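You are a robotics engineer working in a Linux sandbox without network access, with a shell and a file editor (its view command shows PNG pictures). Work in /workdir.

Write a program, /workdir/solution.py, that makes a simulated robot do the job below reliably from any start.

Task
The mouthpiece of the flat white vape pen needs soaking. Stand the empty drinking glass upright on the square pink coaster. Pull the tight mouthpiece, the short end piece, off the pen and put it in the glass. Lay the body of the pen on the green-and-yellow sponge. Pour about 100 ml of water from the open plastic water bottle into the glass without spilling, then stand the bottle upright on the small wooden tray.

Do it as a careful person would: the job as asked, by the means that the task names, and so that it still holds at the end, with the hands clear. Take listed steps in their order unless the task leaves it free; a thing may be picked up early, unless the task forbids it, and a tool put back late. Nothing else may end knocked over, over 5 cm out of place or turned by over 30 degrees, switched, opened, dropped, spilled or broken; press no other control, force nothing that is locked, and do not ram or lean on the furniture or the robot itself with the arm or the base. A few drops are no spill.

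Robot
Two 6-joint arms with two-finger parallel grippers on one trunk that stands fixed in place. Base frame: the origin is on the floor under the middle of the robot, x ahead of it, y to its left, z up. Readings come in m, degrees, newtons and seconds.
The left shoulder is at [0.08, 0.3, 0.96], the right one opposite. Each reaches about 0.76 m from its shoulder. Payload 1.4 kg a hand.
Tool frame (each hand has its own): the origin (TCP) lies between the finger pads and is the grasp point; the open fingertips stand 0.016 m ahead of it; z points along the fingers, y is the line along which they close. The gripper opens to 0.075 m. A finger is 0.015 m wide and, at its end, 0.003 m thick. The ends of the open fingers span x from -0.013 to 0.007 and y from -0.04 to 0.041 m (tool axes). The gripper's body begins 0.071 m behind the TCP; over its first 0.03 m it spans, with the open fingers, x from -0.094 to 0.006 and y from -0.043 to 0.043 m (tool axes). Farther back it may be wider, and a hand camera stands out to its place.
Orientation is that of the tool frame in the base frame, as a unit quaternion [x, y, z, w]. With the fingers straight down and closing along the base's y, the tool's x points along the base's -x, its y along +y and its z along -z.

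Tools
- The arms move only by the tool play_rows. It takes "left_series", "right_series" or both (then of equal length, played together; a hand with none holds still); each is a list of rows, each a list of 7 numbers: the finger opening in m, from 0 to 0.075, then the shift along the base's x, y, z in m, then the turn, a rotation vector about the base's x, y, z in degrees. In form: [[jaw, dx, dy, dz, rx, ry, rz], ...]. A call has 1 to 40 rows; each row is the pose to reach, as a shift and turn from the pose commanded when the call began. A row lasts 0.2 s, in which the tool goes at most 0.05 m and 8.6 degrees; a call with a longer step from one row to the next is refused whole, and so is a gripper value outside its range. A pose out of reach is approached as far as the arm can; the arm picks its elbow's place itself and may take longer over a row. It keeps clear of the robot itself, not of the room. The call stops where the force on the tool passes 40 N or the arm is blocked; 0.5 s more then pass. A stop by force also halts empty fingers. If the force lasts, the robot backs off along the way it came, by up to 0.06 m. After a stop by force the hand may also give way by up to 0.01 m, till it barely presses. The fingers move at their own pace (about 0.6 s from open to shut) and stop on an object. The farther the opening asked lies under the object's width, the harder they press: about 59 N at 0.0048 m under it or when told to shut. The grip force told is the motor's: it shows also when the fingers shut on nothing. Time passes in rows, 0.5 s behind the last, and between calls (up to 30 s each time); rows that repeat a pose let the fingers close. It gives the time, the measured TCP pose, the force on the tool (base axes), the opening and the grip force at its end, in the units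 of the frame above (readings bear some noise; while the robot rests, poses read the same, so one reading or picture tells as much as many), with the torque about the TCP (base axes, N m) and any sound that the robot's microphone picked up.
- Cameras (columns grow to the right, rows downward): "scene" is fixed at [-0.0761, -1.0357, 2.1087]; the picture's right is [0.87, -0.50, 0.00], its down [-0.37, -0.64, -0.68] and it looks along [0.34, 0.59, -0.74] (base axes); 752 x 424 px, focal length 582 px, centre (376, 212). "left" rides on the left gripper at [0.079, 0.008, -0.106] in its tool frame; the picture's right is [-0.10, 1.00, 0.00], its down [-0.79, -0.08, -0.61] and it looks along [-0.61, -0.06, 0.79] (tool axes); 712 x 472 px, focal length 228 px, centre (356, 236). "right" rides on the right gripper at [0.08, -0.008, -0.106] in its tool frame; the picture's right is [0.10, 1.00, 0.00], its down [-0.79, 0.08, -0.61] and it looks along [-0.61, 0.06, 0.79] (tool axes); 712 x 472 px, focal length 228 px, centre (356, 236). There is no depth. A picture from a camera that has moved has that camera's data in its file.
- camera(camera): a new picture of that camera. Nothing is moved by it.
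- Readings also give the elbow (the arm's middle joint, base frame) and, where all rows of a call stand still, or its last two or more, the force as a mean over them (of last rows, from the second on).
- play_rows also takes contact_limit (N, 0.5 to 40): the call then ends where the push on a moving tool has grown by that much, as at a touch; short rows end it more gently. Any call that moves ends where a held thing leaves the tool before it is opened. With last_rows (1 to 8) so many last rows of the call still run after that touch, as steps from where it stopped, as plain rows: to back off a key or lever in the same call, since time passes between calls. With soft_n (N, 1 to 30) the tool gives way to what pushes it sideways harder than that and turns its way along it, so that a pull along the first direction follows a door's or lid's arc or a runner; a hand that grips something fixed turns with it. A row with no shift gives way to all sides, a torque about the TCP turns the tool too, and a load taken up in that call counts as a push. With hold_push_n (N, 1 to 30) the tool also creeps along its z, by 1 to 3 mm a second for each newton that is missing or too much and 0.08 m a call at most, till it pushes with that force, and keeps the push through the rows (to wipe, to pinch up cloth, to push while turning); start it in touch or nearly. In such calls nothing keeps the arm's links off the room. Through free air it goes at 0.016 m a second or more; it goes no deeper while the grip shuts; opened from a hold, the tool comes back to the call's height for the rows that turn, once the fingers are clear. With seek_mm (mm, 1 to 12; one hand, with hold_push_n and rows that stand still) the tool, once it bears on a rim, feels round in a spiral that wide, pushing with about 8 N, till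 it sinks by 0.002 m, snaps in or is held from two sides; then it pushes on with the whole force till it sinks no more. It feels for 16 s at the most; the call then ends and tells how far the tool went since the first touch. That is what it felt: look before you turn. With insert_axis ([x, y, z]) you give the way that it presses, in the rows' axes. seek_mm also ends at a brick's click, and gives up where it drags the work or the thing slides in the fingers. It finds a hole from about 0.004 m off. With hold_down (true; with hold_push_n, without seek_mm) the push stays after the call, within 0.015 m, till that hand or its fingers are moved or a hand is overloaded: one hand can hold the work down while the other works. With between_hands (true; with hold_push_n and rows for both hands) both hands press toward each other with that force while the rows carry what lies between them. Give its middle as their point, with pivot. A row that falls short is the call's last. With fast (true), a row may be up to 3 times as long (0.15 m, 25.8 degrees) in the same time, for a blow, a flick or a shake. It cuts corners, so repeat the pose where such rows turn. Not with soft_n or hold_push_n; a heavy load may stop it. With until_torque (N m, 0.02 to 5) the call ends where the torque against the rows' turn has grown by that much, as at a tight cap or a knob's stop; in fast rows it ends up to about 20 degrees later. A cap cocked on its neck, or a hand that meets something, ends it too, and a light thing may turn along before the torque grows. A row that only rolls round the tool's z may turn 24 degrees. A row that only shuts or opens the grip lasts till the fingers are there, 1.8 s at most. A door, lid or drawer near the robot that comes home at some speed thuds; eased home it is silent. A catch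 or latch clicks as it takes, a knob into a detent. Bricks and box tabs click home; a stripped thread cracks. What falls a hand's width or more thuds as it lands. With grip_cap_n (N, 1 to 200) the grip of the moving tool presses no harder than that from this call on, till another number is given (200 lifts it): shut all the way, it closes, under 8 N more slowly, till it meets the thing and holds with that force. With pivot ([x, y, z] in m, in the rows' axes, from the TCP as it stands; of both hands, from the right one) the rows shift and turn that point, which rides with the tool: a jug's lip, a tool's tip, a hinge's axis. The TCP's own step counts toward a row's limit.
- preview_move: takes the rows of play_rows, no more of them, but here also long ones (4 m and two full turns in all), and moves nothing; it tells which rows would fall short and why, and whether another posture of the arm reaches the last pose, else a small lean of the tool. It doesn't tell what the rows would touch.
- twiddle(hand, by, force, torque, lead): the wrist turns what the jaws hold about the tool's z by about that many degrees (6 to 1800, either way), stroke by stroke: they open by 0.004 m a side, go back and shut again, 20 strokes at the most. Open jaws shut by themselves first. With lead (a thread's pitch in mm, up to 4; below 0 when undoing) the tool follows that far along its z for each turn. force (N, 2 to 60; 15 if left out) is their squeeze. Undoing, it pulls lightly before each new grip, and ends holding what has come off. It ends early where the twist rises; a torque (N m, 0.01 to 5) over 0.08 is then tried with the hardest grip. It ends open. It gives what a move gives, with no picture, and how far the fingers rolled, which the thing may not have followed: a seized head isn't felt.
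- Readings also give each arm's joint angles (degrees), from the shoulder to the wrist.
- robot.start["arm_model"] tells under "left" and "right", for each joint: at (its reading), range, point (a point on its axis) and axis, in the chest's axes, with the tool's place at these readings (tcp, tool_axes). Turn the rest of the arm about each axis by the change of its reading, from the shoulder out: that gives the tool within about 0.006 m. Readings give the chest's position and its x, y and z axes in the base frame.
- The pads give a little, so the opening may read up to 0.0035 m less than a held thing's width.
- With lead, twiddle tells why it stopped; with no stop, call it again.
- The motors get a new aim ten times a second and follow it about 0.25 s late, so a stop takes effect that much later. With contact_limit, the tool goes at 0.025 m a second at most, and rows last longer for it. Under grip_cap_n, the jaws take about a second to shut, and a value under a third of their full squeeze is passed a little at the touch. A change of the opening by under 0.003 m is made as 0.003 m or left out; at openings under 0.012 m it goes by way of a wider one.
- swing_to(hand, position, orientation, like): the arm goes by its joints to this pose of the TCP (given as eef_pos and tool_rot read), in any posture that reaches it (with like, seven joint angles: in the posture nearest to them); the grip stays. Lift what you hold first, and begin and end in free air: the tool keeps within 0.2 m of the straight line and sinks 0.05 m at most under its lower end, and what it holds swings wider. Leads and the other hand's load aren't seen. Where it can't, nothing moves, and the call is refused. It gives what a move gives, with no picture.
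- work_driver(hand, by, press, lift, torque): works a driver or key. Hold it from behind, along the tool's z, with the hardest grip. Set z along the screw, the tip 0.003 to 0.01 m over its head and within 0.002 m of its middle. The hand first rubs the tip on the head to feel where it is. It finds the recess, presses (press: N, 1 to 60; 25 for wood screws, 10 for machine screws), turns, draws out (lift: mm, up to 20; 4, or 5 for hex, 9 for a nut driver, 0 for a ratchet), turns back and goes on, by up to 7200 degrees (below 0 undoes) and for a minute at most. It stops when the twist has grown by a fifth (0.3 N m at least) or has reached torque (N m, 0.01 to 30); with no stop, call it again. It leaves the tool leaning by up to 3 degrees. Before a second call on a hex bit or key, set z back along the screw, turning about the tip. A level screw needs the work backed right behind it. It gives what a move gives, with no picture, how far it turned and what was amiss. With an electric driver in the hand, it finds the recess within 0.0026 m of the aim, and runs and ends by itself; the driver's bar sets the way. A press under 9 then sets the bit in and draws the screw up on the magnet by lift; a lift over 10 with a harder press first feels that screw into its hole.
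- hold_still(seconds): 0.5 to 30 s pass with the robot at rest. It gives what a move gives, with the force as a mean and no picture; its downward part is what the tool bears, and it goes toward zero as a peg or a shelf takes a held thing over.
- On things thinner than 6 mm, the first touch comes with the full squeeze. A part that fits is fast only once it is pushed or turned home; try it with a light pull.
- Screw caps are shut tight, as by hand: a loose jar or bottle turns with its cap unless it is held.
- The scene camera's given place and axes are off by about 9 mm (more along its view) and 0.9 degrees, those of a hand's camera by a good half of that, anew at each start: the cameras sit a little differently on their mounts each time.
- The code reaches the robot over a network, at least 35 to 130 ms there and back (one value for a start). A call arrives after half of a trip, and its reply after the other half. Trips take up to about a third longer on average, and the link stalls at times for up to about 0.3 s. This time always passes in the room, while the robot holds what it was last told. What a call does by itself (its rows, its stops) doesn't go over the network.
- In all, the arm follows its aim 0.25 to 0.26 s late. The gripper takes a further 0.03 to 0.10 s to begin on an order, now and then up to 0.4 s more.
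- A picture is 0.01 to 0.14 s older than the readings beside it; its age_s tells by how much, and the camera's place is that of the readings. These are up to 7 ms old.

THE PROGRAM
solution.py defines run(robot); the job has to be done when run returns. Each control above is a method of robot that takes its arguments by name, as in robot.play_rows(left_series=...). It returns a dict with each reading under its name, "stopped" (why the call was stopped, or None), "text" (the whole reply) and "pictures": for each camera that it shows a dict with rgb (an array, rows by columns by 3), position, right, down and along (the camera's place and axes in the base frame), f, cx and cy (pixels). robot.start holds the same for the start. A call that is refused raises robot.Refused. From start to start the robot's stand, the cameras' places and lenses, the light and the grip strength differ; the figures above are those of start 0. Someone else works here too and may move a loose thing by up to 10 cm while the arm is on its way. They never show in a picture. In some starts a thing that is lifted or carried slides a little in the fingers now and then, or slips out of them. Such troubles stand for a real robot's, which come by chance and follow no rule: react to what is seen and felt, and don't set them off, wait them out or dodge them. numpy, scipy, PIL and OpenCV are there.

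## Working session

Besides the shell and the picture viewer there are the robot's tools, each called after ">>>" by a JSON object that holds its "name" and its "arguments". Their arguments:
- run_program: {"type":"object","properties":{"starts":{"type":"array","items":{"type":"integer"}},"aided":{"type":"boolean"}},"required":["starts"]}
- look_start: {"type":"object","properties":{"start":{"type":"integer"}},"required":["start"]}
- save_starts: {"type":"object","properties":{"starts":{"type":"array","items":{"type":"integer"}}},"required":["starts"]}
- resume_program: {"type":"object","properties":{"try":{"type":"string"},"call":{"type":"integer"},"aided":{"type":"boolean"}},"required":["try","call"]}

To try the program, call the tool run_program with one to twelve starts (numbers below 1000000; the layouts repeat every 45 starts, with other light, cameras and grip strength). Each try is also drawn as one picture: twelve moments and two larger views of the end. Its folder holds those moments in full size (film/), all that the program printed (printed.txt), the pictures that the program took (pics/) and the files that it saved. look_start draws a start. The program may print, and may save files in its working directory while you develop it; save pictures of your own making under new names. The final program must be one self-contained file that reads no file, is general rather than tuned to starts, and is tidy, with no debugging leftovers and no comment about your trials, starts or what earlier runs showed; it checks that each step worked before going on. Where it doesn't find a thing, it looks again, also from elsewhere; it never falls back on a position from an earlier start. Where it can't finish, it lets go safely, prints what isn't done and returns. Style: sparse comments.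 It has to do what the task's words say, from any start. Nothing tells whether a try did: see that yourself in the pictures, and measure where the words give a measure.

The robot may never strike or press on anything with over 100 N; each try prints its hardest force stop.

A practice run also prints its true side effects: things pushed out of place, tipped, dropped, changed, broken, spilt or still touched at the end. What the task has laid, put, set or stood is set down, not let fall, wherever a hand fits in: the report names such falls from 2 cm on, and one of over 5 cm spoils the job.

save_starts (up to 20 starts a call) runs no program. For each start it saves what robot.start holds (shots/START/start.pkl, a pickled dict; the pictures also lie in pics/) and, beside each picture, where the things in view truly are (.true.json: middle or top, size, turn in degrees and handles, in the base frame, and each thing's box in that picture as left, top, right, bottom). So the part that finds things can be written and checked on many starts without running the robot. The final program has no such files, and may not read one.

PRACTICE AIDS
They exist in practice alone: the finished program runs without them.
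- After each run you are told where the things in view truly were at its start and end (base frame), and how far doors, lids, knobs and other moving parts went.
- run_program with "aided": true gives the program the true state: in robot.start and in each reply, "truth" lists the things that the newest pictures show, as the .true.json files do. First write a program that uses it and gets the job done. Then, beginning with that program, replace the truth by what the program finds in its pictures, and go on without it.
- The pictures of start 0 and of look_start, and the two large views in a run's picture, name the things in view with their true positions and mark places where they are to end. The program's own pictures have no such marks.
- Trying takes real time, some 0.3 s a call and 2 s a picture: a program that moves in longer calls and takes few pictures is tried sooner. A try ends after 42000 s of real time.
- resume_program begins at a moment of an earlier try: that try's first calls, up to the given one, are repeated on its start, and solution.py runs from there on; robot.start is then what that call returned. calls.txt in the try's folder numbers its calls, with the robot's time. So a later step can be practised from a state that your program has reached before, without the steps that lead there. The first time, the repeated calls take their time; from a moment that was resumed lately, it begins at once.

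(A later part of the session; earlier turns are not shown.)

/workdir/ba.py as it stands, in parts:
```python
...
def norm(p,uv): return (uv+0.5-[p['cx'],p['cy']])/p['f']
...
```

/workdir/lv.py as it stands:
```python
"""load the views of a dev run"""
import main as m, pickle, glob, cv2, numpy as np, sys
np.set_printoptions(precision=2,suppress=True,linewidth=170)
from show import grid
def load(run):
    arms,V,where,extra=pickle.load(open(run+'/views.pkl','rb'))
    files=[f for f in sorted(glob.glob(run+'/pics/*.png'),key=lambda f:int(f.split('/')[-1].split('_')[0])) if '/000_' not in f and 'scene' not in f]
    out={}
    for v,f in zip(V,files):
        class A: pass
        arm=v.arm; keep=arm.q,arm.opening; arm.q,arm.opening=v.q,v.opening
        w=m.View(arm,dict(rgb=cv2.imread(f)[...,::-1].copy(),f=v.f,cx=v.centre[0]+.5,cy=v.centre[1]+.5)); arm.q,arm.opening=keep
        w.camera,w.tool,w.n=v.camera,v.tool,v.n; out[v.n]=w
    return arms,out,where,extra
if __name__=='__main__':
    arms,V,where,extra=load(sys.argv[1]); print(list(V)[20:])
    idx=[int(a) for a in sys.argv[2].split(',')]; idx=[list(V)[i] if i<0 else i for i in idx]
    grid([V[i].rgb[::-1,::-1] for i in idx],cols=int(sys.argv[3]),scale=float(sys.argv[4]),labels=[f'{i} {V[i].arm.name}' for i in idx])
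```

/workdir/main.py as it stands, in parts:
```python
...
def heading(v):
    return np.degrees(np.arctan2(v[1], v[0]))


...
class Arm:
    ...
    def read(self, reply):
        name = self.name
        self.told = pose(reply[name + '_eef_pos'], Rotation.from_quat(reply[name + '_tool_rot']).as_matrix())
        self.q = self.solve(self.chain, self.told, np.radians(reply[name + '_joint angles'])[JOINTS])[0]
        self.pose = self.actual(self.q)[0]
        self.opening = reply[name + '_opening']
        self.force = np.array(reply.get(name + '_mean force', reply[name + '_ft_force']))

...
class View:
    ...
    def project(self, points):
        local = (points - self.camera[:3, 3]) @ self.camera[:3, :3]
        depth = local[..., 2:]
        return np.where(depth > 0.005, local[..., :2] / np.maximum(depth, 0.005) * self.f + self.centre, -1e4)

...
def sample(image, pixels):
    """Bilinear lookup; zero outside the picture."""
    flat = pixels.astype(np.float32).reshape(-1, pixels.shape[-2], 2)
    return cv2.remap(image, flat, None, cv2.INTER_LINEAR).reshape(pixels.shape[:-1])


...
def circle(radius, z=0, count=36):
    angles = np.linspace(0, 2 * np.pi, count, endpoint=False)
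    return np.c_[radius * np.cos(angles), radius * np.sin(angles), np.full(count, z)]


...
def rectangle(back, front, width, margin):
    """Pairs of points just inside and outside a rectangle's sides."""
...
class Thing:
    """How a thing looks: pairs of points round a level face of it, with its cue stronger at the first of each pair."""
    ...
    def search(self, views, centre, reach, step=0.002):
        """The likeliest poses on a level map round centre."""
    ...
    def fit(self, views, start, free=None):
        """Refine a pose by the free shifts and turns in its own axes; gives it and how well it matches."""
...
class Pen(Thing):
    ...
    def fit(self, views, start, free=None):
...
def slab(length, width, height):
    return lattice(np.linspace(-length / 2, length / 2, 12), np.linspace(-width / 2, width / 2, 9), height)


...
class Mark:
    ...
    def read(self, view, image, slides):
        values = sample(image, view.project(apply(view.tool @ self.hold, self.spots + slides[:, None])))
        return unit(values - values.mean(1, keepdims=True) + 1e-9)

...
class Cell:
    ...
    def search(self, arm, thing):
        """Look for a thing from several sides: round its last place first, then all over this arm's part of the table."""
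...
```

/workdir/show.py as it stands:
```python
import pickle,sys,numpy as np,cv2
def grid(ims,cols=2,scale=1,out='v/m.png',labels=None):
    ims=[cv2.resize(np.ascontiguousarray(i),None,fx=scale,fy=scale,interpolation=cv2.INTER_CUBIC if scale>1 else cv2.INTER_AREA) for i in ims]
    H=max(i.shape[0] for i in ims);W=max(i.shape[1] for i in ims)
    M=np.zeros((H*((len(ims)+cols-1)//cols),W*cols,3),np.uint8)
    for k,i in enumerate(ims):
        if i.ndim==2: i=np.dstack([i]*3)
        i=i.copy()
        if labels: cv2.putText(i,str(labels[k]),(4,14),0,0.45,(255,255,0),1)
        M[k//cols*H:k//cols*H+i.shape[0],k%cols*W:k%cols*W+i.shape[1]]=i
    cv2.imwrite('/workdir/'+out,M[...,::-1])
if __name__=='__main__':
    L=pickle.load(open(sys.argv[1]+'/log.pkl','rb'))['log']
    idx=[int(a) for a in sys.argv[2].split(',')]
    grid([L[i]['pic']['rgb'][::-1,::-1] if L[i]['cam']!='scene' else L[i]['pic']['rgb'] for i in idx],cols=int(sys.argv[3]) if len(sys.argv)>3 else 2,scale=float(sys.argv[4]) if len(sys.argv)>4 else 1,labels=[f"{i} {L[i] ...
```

```bash
cd /workdir; python lv.py runs/028_start33 320,322,324,326 2 0.8
```

```text
[32, 34, 38, 40, 42, 44, 46, 48, 50, 52, 53, 60, 63, 65, 85, 87, 98, 99, 102, 104, 112, 116, 118, 120, 124, 126, 127, 129, 131, 133, 135, 137, 139, 141, 142, 143, 145, 146, 148, 149, 151, 152, 154, 155, 157, 158, 160, 161, 163, 164, 166, 167, 169, 170, 172, 173, 175, 176, 178, 179, 181, 183, 184, 186, 187, 189, 191, 193, 195, 197, 199, 201, 202, 212, 214, 216, 220, 222, 224, 226, 228, 230, 232, 234, 236, 237, 238, 240, 242, 243, 245, 246, 248, 249, 251, 252, 254, 255, 257, 258, 260, 261, 263, 264, 266, 267, 269, 270, 272, 273, 275, 276, 278, 279, 281, 282, 284, 285, 287, 288, 290, 291, 293, 294, 296, 299, 302, 304, 306, 308, 310, 312, 314, 316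, 318, 320, 322, 324, 326, 328, 330, 332, 334, 336, 338, 340, 342, 344, 346, 348, 350, 352]
```

View /workdir/v/m.png

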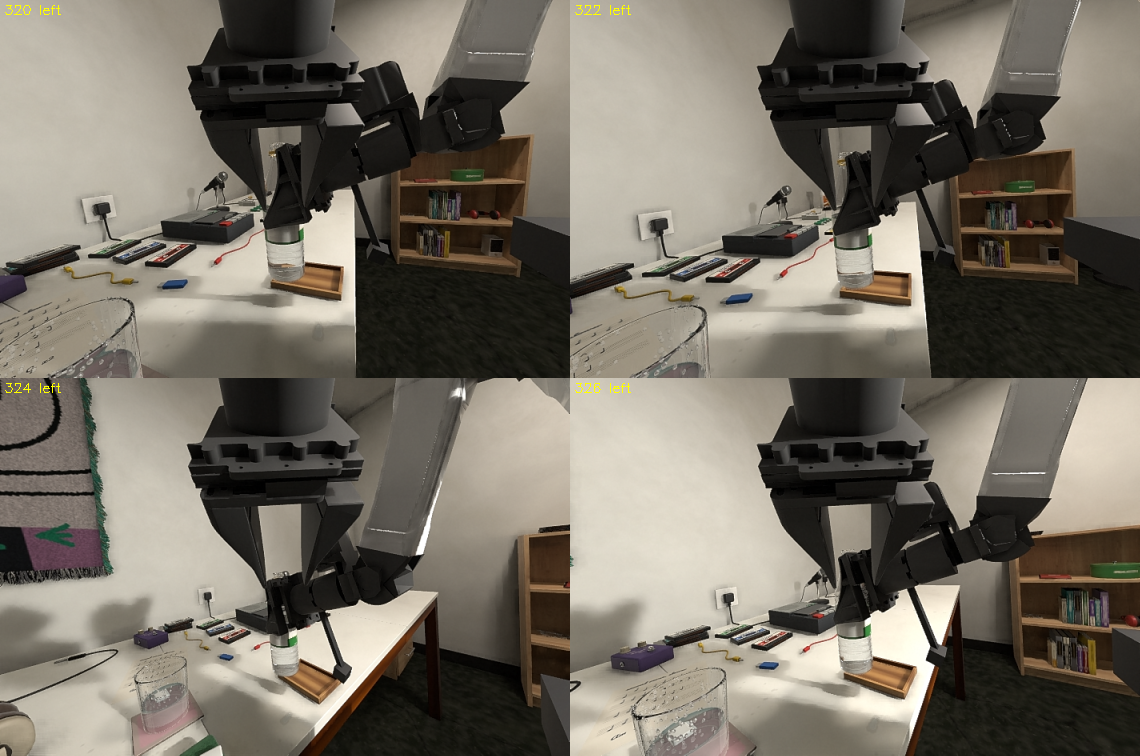

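```bash
cd /workdir; python lv.py runs/028_start31 99,101,103,105 2 0.8
```

```text
[32, 34, 37, 39, 41, 43, 45, 47, 49, 51, 52, 61, 64, 66, 93, 94, 96, 97, 99, 101, 103, 105, 107, 109, 111, 113, 115, 117, 119, 121]
```

View /workdir/v/m.png

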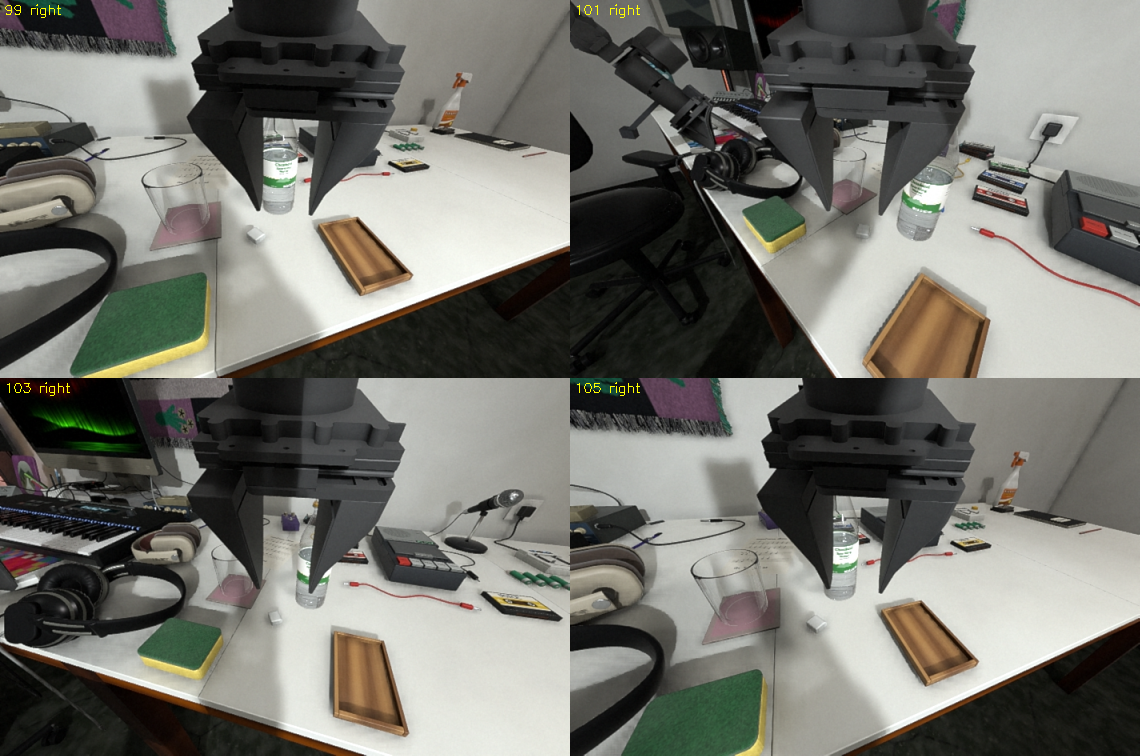

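```bash
cd /workdir; grep -l "find mouthpiece" runs/*/log.txt; for r in $(grep -l "find mouthpiece" runs/*/log.txt); do echo $r; grep "find mouthpiece" $r | cut -c1-90 | head -12; done; cat > t60.py <<'E'
import main as m, numpy as np, cv2
from lv import load
from show import grid
arms,V,where,extra=load('runs/028_start31')
ims=[]
for n in (99,101,103,105,107,109):
    v=V[n]; c=v.project(np.array([.597,-.204,.756])).astype(int)
    ims.append(cv2.resize(v.rgb[c[1]-35:c[1]+35,c[0]-35:c[0]+35][::-1,::-1],None,fx=5,fy=5,interpolation=cv2.INTER_CUBIC))
grid(ims,cols=3,scale=1)
E
python t60.py
```

```text
runs/021_start10/log.txt
runs/021_start19/log.txt
runs/027_start31/log.txt
runs/028_start31/log.txt
runs/021_start10/log.txt
[108] find mouthpiece 3 (441 -290 751 h127) [0.77, 0.77, 0.76]
[111] find mouthpiece 1 (440 -288 751 h123) [0.82, 0.82, 0.8, 0.78]
[113] find mouthpiece 1 (441 -288 751 h129) [0.86, 0.85, 0.85, 0.83]
[134] find mouthpiece 3 (448 -289 751 h27) [0.81, 0.79, 0.65]
[137] find mouthpiece 1 (444 -290 751 h28) [0.83, 0.82, 0.82, 0.77]
[139] find mouthpiece 1 (442 -293 751 h30) [0.9, 0.86, 0.84, 0.81]
[160] find mouthpiece 3 (300 -420 751 h104) [0.9, 0.64, 0.52]
[163] find mouthpiece 1 (189 -500 751 h12) [1.0, 0.82, 0.79, 0.3]
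[169] find mouthpiece 3 (449 -297 751 h152) [0.73, 0.7, 0.57]
[171] find mouthpiece 1 (453 -300 751 h151) [0.9, 0.89, 0.89, 0.86]
[173] find mouthpiece 1 (454 -304 751 h142) [0.9, 0.87, 0.86, 0.81]
[192] find mouthpiece 3 (448 -296 751 h29) [0.79, 0.69, 0.63]
runs/021_start19/log.txt
[105] find mouthpiece 3 (331 -198 750 h158) [0.9, 0.65, 0.64]
[108] find mouthpiece 1 (259 -84 750 h37) [0.88, 0.88, 0.83, 0.52]
[114] find mouthpiece 3 None [0.64, 0.61, 0.4]
[120] find mouthpiece 3 (444 -338 750 h153) [0.81, 0.79, 0.53]
[122] find mouthpiece 1 (447 -342 750 h153) [0.84, 0.81, 0.81, 0.81]
[124] find mouthpiece 1 (443 -341 750 h153) [0.85, 0.82, 0.82, 0.75]
[143] find mouthpiece 3 (297 -165 750 h144) [0.89, 0.73, 0.7]
[146] find mouthpiece 1 (285 -51 750 h100) [0.85, 0.83, 0.77, 0.46]
[152] find mouthpiece 3 None [0.59, 0.46, 0.4]
[158] find mouthpiece 3 (450 -337 750 h151) [0.81, 0.8, 0.53]
[160] find mouthpiece 1 (449 -347 750 h156) [0.83, 0.83, 0.82, 0.78]
[162] find mouthpiece 1 (448 -348 750 h156) [0.86, 0.84, 0.84, 0.81]
runs/027_start31/log.txt
[111] find mouthpiece 3 (586 -227 750 h168) [0.92, 0.72, 0.71]
[114] find mouthpiece 1 (584 -225 750 h169) [0.82, 0.8, 0.76, 0.74]
[116] find mouthpiece 1 (579 -126 750 h71) [0.8, 0.75, 0.73, 0.69]
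[122] find mouthpiece 3 (585 -226 750 h171) [0.95, 0.78, 0.66]
[124] find mouthpiece 1 (587 -225 750 h168) [0.83, 0.83, 0.81, 0.65]
[126] find mouthpiece 1 None [0.78, 0.76, 0.75, 0.71]
[132] find mouthpiece 3 (585 -226 750 h169) [0.97, 0.79, 0.65]
[134] find mouthpiece 1 (586 -224 750 h167) [0.81, 0.81, 0.77, 0.62]
[136] find mouthpiece 1 None [0.81, 0.73, 0.73, 0.61]
[142] find mouthpiece 3 (585 -226 750 h170) [0.96, 0.72, 0.66]
[144] find mouthpiece 1 (587 -225 750 h170) [0.85, 0.85, 0.82, 0.78]
[146] find mouthpiece 1 None [0.76, 0.7, 0.67, 0.62]
runs/028_start31/log.txt
[103] find mouthpiece 3 None [0.77, 0.64, 0.6]
[109] find mouthpiece 3 None [0.68, 0.65, 0.58]
[115] find mouthpiece 3 None [0.58, 0.58, 0.56]
[121] find mouthpiece 3 None [0.34, 0.31, 0.31]
```

View /workdir/v/m.png

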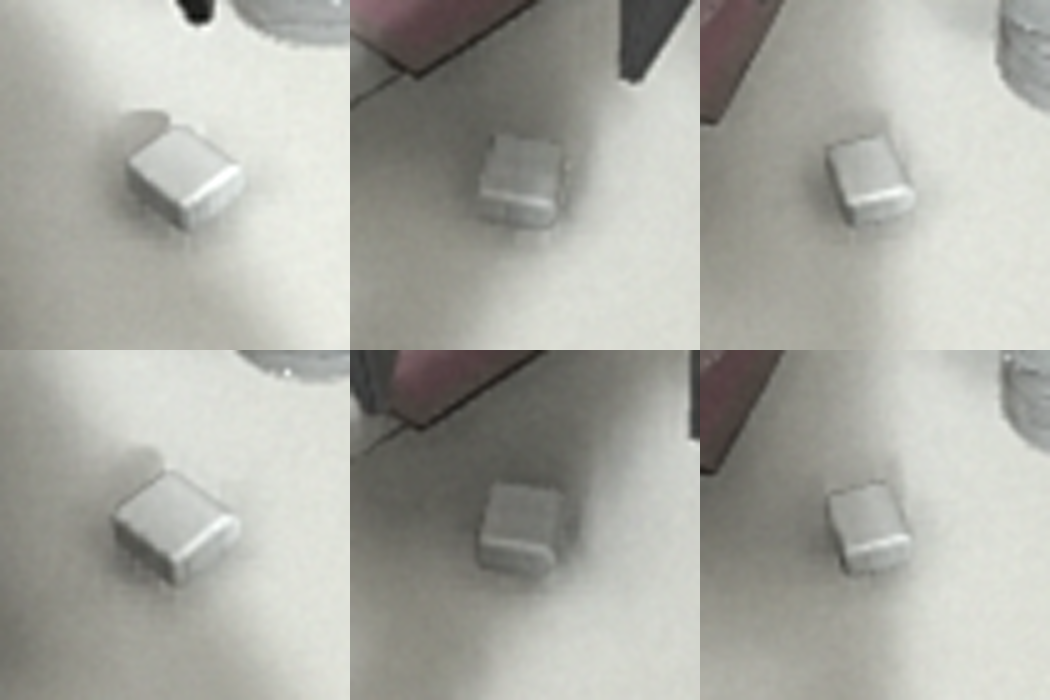

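```bash
cd /workdir; cat > t61.py <<'E'
import main as m, numpy as np, cv2, sys
from lv import load
D={r:load('runs/'+r) for r in('028_start31','027_start31','021_start10','021_start19')}
cases=[('028_start31',(99,101,103),(.597,-.204)),('028_start31',(105,107,109),(.597,-.204)),('028_start31',(111,113,115),(.597,-.204)),
('027_start31',(107,109,111),(.585,-.226)),('027_start31',(118,120,122),(.585,-.226)),('027_start31',(114,),(.585,-.226)),('027_start31',(116,),(.585,-.226)),('027_start31',(124,),(.585,-.226)),('027_start31',(126,),(.585,-.226)),
('021_start10',(104,106,108),(.441,-.290)),('021_start10',(111,),(.441,-.290)),('021_start10',(113,),(.441,-.290)),('021_start10',(137,),(.444,-.290)),('021_start10',(165,167,169),(.452,-.3)),
('021_start19',(116,118,120),(.445,-.34)),('021_start19',(122,),(.445,-.34)),('021_start19',(124,),(.445,-.34)),('021_start19',(101,103,105),(.445,-.34))]
def test(T):
    for r,ns,p in cases:
        V=D[r][1]; vs=[V[n] for n in ns if n in V]
        if not vs: print(r,ns,'missing'); continue
        c=np.r_[p,D[r][3]['table']]
        fits=[T.fit(vs,s) for s in T.search(vs,c,[.18,.18] if len(ns)>1 else [.12,.12])]
        d=[np.linalg.norm(f[0][:2,3]-c[:2]) for f in fits]
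        good=[(round(f[1],2),(1000*(f[0][:3,3]-c)[:2]).round(),round(m.heading(f[0][:3,0])%180)) for f,x in zip(fits,d) if x<.015]
        print(r,ns,'true',max(good,key=lambda g:g[0]) if good else None,'false',max([round(f[1],2) for f,x in zip(fits,d) if x>=.015] or [0]))
if __name__=='__main__':
    test(m.MOUTHPIECE)
    for r,ns,p in cases:
        V=D[r][1]
        for n in ns[:1]:
            if n not in V: continue
            v=V[n]; c=np.r_[p,D[r][3]['table']]
            f=lambda im,P:np.median(m.sample(im.astype(np.float32),v.project(P)))
            a,b=c+m.circle(.005,.012),c+m.circle(.03,0)
            print(r,n,'shade %.2f  r %.3f b %.3f'%tuple(f(im,a)-f(im,b) for im in(v.shade,v.tint.real,v.tint.imag)))
E
python t61.py
```

```text
028_start31 (99, 101, 103) true None false 0.75
028_start31 (105, 107, 109) true None false 0.66
028_start31 (111, 113, 115) true (np.float64(0.73), array([-4.,  1.]), 31) false 0.58
027_start31 (107, 109, 111) true (np.float64(0.92), array([ 1., -1.]), 168) false 0.72
027_start31 (118, 120, 122) true (np.float64(0.95), array([ 1., -0.]), 170) false 0.65
027_start31 (114,) true (np.float64(0.82), array([-1.,  1.]), 168) false 0.81
027_start31 (116,) true (np.float64(0.77), array([-9.,  0.]), 180) false 0.81
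027_start31 (124,) true (np.float64(0.83), array([2., 1.]), 168) false 0.81
027_start31 (126,) true (np.float64(0.7), array([-4., -1.]), 163) false 0.76
021_start10 (104, 106, 108) true None false 0.78
021_start10 (111,) true None false 0.59
021_start10 (113,) true None false 0.71
021_start10 (137,) true None false 0.71
021_start10 (165, 167, 169) true None false 0.48
021_start19 (116, 118, 120) true None false 0.43
021_start19 (122,) true None false 0.81
021_start19 (124,) true None false 0.62
021_start19 (101, 103, 105) true None false 0.47
028_start31 99 shade 0.08  r -0.008 b 0.018
028_start31 105 shade 0.10  r -0.007 b 0.021
028_start31 111 shade 0.01  r -0.008 b 0.019
027_start31 107 shade 0.05  r -0.010 b 0.023
027_start31 118 shade 0.06  r -0.015 b 0.020
027_start31 114 shade 0.02  r -0.011 b 0.019
027_start31 116 shade 0.00  r -0.012 b 0.020
027_start31 124 shade 0.02  r -0.014 b 0.019
027_start31 126 shade 0.01  r -0.012 b 0.018
021_start10 104 shade 0.27  r 0.012 b -0.065
021_start10 111 shade 0.27  r -0.003 b -0.042
021_start10 113 shade 0.27  r 0.010 b -0.075
021_start10 137 shade -0.11  r -0.009 b -0.021
021_start10 165 shade 0.20  r -0.009 b -0.040
021_start19 116 shade 0.15  r 0.012 b -0.038
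021_start19 122 shade 0.21  r -0.005 b -0.040
021_start19 124 shade 0.20  r -0.003 b -0.021
021_start19 101 shade 0.27  r 0.004 b -0.029
```

```bash
cd /workdir; cat > t62.py <<'E'
from t61 import *
import t61
def mk(k,ks,blur):
    def cue(view):
        blank = cv2.dilate(np.uint8((np.abs(view.tint) > 0.2) | (view.shade < -1.6)), np.ones((3, 3), np.uint8))
        blue=cv2.GaussianBlur((view.tint.imag-view.tint.real).astype(np.float32),(0,0),blur)
        return np.where(blank,-9,ks*view.shade+k*blue).astype(np.float32)
    return cue
t61.cases[:]=t61.cases[:9]+[t61.cases[i] for i in (9,10,14,17)]
for name,T in [('k4',m.Thing('mp',.009,mk(4,1,.8),lambda s:m.rectangle(-.0125,.0125,.021,.002*s),180,.7,[],.08)),
  ('k8 ks.5 m3',m.Thing('mp',.009,mk(8,.5,.8),lambda s:m.rectangle(-.0125,.0125,.021,.003*s),180,.7,[],.1)),
  ('box k8 ks0',m.Box('mp',.006,mk(8,0,.8),lambda s:m.rectangle(-.0125,.0125,.021,.003*s),180,.7,m.slab(.02,.02,.011),.1))]:
    T.guesses=8; print(name); test(T)
E
python t62.py | sed 's/np.float64//g; s/array//g'
```

```text
k4
028_start31 (99, 101, 103) true ((0.67), ([-5., -3.]), 42) false 0.83
028_start31 (105, 107, 109) true ((0.68), ([-2., -1.]), 32) false 0.8
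028_start31 (111, 113, 115) true ((0.89), ([-4.,  1.]), 31) false 0.75
027_start31 (107, 109, 111) true ((0.96), ([ 1., -1.]), 171) false 0.84
027_start31 (118, 120, 122) true ((0.99), ([ 1., -0.]), 170) false 0.77
027_start31 (114,) true ((0.93), ([-0.,  1.]), 167) false 0.85
027_start31 (116,) true ((0.9), ([ 1., -1.]), 166) false 0.8
027_start31 (124,) true ((0.93), ([2., 1.]), 169) false 0.86
027_start31 (126,) true ((0.87), ([ 0., -2.]), 167) false 0.83
021_start10 (104, 106, 108) true None false 0.93
021_start10 (111,) true None false 0.76
021_start19 (116, 118, 120) true None false 0.53
021_start19 (101, 103, 105) true None false 0.58
k8 ks.5 m3
028_start31 (99, 101, 103) true ((0.87), ([-5., -3.]), 38) false 0.9
028_start31 (105, 107, 109) true ((0.78), ([-3., -1.]), 32) false 0.87
028_start31 (111, 113, 115) true ((0.97), ([-5.,  0.]), 35) false 0.8
027_start31 (107, 109, 111) true ((0.98), ([-1., -1.]), 177) false 0.9
027_start31 (118, 120, 122) true ((0.99), ([-1., -1.]), 172) false 0.83
027_start31 (114,) true ((0.93), ([-1.,  0.]), 9) false 0.93
027_start31 (116,) true ((0.95), ([-0., -2.]), 163) false 0.89
027_start31 (124,) true ((0.9), ([0., 0.]), 3) false 0.9
027_start31 (126,) true ((0.87), ([-2., -2.]), 159) false 0.92
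021_start10 (104, 106, 108) true None false 0.98
021_start10 (111,) true None false 0.71
021_start19 (116, 118, 120) true None false 0.67
021_start19 (101, 103, 105) true None false 0.75
box k8 ks0
028_start31 (99, 101, 103) true ((0.79), ([-4., -2.]), 35) false 0.81
028_start31 (105, 107, 109) true ((0.66), ([-2., -3.]), 28) false 0.79
028_start31 (111, 113, 115) true ((0.86), ([-3.,  1.]), 34) false 0.74
027_start31 (107, 109, 111) true ((0.94), ([ 1., -1.]), 172) false 0.81
027_start31 (118, 120, 122) true ((0.96), ([ 1., -1.]), 172) false 0.69
027_start31 (114,) true ((0.93), ([0., 1.]), 79) false 0.75
027_start31 (116,) true ((0.94), ([ 0., -1.]), 169) false 0.64
027_start31 (124,) true ((0.95), ([2., 1.]), 176) false 0.8
027_start31 (126,) true ((0.93), ([-0., -2.]), 165) false 0.64
021_start10 (104, 106, 108) true None false 0.74
021_start10 (111,) true None false 0.64
021_start19 (116, 118, 120) true None false 0.7
021_start19 (101, 103, 105) true None false 0.77
```

```bash
cd /workdir; cat > t63.py <<'E'
from t61 import *
import t61
from show import grid
exec(open('t62.py').read().split('t61.cases[:]')[0].split('import t61')[1])
T=m.Box('mp',.006,mk(8,0.3,.8),lambda s:m.rectangle(-.0125,.0125,.021,.003*s),180,.7,m.slab(.02,.02,.011),.1); T.guesses=8
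ims=[];labs=[]
for r,ns,p in t61.cases[:9]+[t61.cases[i] for i in (9,14,17)]:
    V=D[r][1]; vs=[V[n] for n in ns]; c=np.r_[p,D[r][3]['table']]
    fits=[T.fit(vs,s) for s in T.search(vs,c,[.18,.18] if len(ns)>1 else [.12,.12])]
    fits=sorted([f for f in fits if np.linalg.norm(f[0][:2,3]-c[:2])>.015],key=lambda f:-f[1])[:2]
    for f in fits:
        v=vs[-1]; x,y=v.project(f[0][:3,3]+.006*m.Z).astype(int); im=cv2.copyMakeBorder(v.rgb,40,40,40,40,0)
        x,y=np.clip(x,0,711),np.clip(y,0,471)
        ims.append(cv2.resize(im[y:y+80,x:x+80][::-1,::-1],None,fx=2.2,fy=2.2)); labs.append('%.2f %d %d'%(f[1],*(1000*f[0][:2,3])))
grid(ims,cols=6,scale=1,labels=labs)
E
python t63.py
```

```text
(no output)
```

View /workdir/v/m.png

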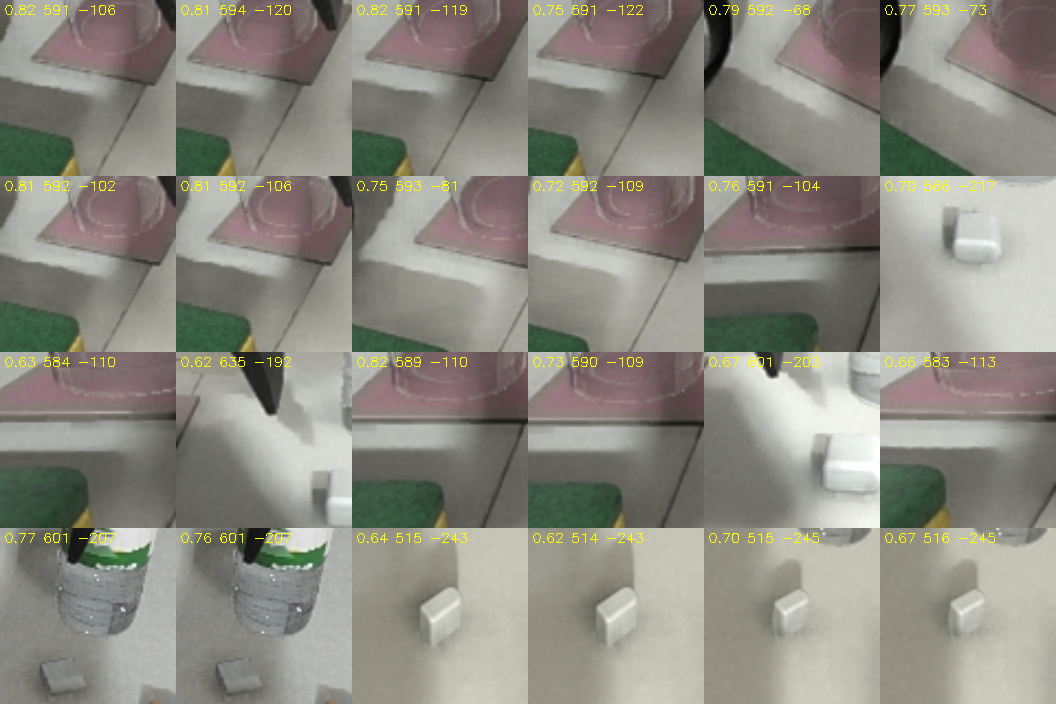

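```bash
cd /workdir; cat > t64.py <<'E'
from t61 import *
import t61
C=t61.cases[:9]+[('021_start19',ns,(.515,-.243)) for ns in((101,103,105),(116,118,120),(110,112,114))]+[('021_start10',ns,(.55,-.21)) for ns in((104,106,108),(130,132,134),(165,167,169))]
def mk(c,s1,s2):
    def cue(view):
        detail=np.abs(view.shade-cv2.GaussianBlur(view.shade,(0,0),s1)) if s1>0 else None
        sm=cv2.GaussianBlur(view.shade,(0,0),.7)
        detail=np.abs(sm-cv2.GaussianBlur(sm,(0,0),s1))
        blank=(np.abs(view.tint)>.2)|(view.shade<-1.6)
        return np.where(blank,9,np.tanh(cv2.GaussianBlur(detail,(0,0),s2)/c)).astype(np.float32)
    return cue
def test(T):
    for r,ns,p in C:
        V=D[r][1]; vs=[V[n] for n in ns if n in V]
        if not vs: print(r,ns,'missing'); continue
        c=np.r_[p,D[r][3]['table']]
        fits=[T.fit(vs,s) for s in T.search(vs,c,[.18,.18] if len(ns)>1 else [.12,.12])]
        fits.sort(key=lambda f:-f[1])
        print(r[:3],r[-2:],ns,' | '.join('%.2f (%d %d)'%(f[1],*(1000*(f[0][:3,3]-c)[:2])) for f in fits[:3]))
if __name__=='__main__':
  for c,s1,s2,ri,ro in[(.03,1.5,1.2,.011,.028),(.04,2,1.5,.011,.03)]:
    T=m.Thing('mp',.007,mk(c,s1,s2),lambda s:np.stack([m.circle(ri,count=24),m.circle(ro,count=24)],1),0,.7,[],.4,(1,1,0,0,0,0)); T.guesses=5
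    print(c,s1,s2,ri,ro); test(T)
E
python t64.py
```

```text
0.03 1.5 1.2 0.011 0.028
028 31 (99, 101, 103) 0.84 (0 0) | 0.49 (86 141) | 0.42 (151 -73)
028 31 (105, 107, 109) 0.86 (0 0) | 0.70 (150 -175) | 0.69 (116 -24)
028 31 (111, 113, 115) 0.80 (0 0) | 0.69 (152 -179) | 0.56 (-11 180)
027 31 (107, 109, 111) 0.86 (4 0) | 0.73 (151 -179) | 0.59 (126 -3)
027 31 (118, 120, 122) 0.86 (3 0) | 0.57 (166 -35) | 0.27 (148 -53)
027 31 (114,) 0.78 (71 -53) | 0.74 (1 9) | 0.74 (-8 5)
027 31 (116,) 0.80 (-11 1) | 0.76 (119 131) | 0.66 (13 77)
027 31 (124,) 0.74 (3 8) | 0.71 (73 -54) | 0.63 (6 -87)
027 31 (126,) 0.74 (77 28) | 0.72 (-12 1) | 0.69 (127 -116)
021 19 (101, 103, 105) 0.81 (0 -3) | 0.79 (153 -184) | 0.78 (163 -169)
021 19 (116, 118, 120) 0.82 (0 -3) | 0.73 (162 -169) | 0.69 (153 -180)
021 19 (110, 112, 114) 0.88 (155 -167) | 0.81 (148 -180) | 0.76 (168 -153)
021 10 (104, 106, 108) 0.78 (-7 2) | 0.72 (145 -140) | 0.72 (124 -166)
021 10 (130, 132, 134) 0.79 (118 -170) | 0.78 (124 -162) | 0.75 (-10 0)
021 10 (165, 167, 169) 0.80 (-21 0) | 0.61 (106 -179) | 0.60 (116 -163)
0.04 2 1.5 0.011 0.03
028 31 (99, 101, 103) 0.84 (0 0) | 0.73 (149 -176) | 0.57 (88 142)
028 31 (105, 107, 109) 0.86 (0 0) | 0.69 (152 -173) | 0.66 (118 -24)
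028 31 (111, 113, 115) 0.81 (0 0) | 0.63 (151 -175) | 0.57 (-11 180)
027 31 (107, 109, 111) 0.88 (4 0) | 0.72 (159 -168) | 0.71 (158 -156)
027 31 (118, 120, 122) 0.89 (3 0) | 0.74 (158 -171) | 0.52 (167 -35)
027 31 (114,) 0.80 (1 10) | 0.77 (70 -54) | 0.67 (121 -69)
027 31 (116,) 0.83 (-11 1) | 0.76 (120 133) | 0.74 (12 78)
027 31 (124,) 0.78 (3 9) | 0.68 (74 -57) | 0.61 (21 84)
027 31 (126,) 0.80 (78 28) | 0.76 (-12 1) | 0.70 (12 77)
021 19 (101, 103, 105) 0.82 (0 -2) | 0.78 (177 -151) | 0.78 (156 -176)
021 19 (116, 118, 120) 0.84 (-1 -2) | 0.75 (161 -168) | 0.72 (153 -179)
021 19 (110, 112, 114) 0.82 (148 -178) | 0.74 (148 -108) | 0.72 (167 -151)
021 10 (104, 106, 108) 0.79 (-9 2) | 0.71 (124 -169) | 0.69 (144 -143)
021 10 (130, 132, 134) 0.77 (-11 0) | 0.74 (118 -168) | 0.73 (112 -179)
021 10 (165, 167, 169) 0.86 (-22 -1) | 0.73 (63 -26) | 0.63 (117 -93)
```

```bash
cd /workdir; cat > t65.py <<'E'
from t64 import *
import t64
t64.C[:]=[c for c in C if len(c[1])>1]
def mk2(c,s1,s2,dark,dil):
    def cue(view):
        sm=cv2.GaussianBlur(view.shade,(0,0),.7)
        detail=cv2.GaussianBlur(np.abs(sm-cv2.GaussianBlur(sm,(0,0),s1)),(0,0),s2)
        blank=cv2.dilate(np.uint8((np.abs(view.tint)>.2)|(view.shade<dark)|(detail>.15)),np.ones((dil,dil),np.uint8))
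        return np.where(blank,9,np.tanh(detail/c)).astype(np.float32)
    return cue
for a,pairs in[((.04,2,1.5,-1.3,5),[(.011,.03),(.006,.04)]),((.04,2,1.5,-1.3,9),[(.011,.03)]),((.03,2,1.5,-1.3,9),[(.011,.028),(.008,.036)])]:
    T=m.Thing('mp',.007,mk2(*a),lambda s:np.concatenate([np.stack([m.circle(ri,count=24),m.circle(ro,count=24)],1) for ri,ro in pairs]),0,.7,[],.4,(1,1,0,0,0,0)); T.guesses=5
    print(a,pairs); test(T)
E
python t65.py
```

```text
(0.04, 2, 1.5, -1.3, 5) [(0.011, 0.03), (0.006, 0.04)]
028 31 (99, 101, 103) 0.77 (-2 0) | 0.66 (68 -84) | 0.54 (56 -29)
028 31 (105, 107, 109) 0.77 (-1 0) | 0.67 (68 -84) | 0.64 (61 -27)
028 31 (111, 113, 115) 0.78 (-2 8) | 0.56 (100 58) | 0.45 (11 74)
027 31 (107, 109, 111) 0.78 (1 1) | 0.76 (3 9) | 0.75 (13 4)
027 31 (118, 120, 122) 0.75 (5 0) | 0.75 (5 7) | 0.59 (113 81)
021 19 (101, 103, 105) 0.82 (6 2) | 0.66 (95 -46) | 0.61 (89 10)
021 19 (116, 118, 120) 0.81 (2 0) | 0.50 (124 175) | 0.43 (123 93)
021 19 (110, 112, 114) 0.74 (88 -43) | 0.72 (15 0) | 0.61 (82 10)
021 10 (104, 106, 108) 0.80 (-18 1) | 0.66 (55 -27) | 0.51 (92 113)
021 10 (130, 132, 134) 0.71 (66 -30) | 0.66 (-18 0) | 0.55 (96 112)
021 10 (165, 167, 169) 0.89 (-23 -1) | 0.78 (63 -26) | 0.53 (172 132)
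(0.04, 2, 1.5, -1.3, 9) [(0.011, 0.03)]
028 31 (99, 101, 103) 0.84 (0 0) | 0.62 (61 -79) | 0.54 (100 59)
028 31 (105, 107, 109) 0.86 (0 0) | 0.60 (64 -83) | 0.51 (59 -32)
028 31 (111, 113, 115) 0.81 (0 0) | 0.39 (67 58) | 0.27 (150 99)
027 31 (107, 109, 111) 0.80 (4 -1) | 0.77 (3 5) | 0.61 (19 6)
027 31 (118, 120, 122) 0.82 (4 -1) | 0.81 (3 0) | 0.56 (111 80)
021 19 (101, 103, 105) 0.82 (0 -2) | 0.54 (127 97) | 0.44 (89 14)
021 19 (116, 118, 120) 0.84 (-1 -2) | 0.46 (125 97) | 0.34 (100 93)
021 19 (110, 112, 114) 0.68 (19 2) | 0.63 (84 -43) | 0.62 (83 -42)
021 10 (104, 106, 108) 0.79 (-9 2) | 0.39 (44 -32) | 0.09 (139 -4)
021 10 (130, 132, 134) 0.73 (-7 0) | 0.64 (-17 1) | 0.48 (91 109)
021 10 (165, 167, 169) 0.86 (-22 -1) | 0.73 (63 -26) | 0.58 (-4 98)
(0.03, 2, 1.5, -1.3, 9) [(0.011, 0.028), (0.008, 0.036)]
028 31 (99, 101, 103) 0.86 (0 0) | 0.63 (68 -85) | 0.47 (103 57)
028 31 (105, 107, 109) 0.87 (0 0) | 0.66 (68 -85) | 0.56 (61 -28)
028 31 (111, 113, 115) 0.81 (0 0) | 0.69 (15 9) | 0.59 (57 -71)
027 31 (107, 109, 111) 0.83 (3 -3) | 0.79 (4 0) | 0.70 (19 5)
027 31 (118, 120, 122) 0.84 (2 -2) | 0.71 (17 6) | 0.54 (114 81)
021 19 (101, 103, 105) 0.84 (-2 -4) | 0.49 (126 94) | 0.48 (85 12)
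021 19 (116, 118, 120) 0.85 (0 -4) | 0.30 (109 95) | 0.16 (151 -2)
021 19 (110, 112, 114) 0.72 (21 3) | 0.63 (83 -43) | 0.53 (79 9)
021 10 (104, 106, 108) 0.81 (-17 2) | 0.63 (65 -28) | 0.61 (55 -20)
021 10 (130, 132, 134) 0.66 (-18 0) | 0.49 (93 109) | 0.48 (96 110)
021 10 (165, 167, 169) 0.88 (-23 -2) | 0.72 (64 -27) | 0.61 (63 31)
```

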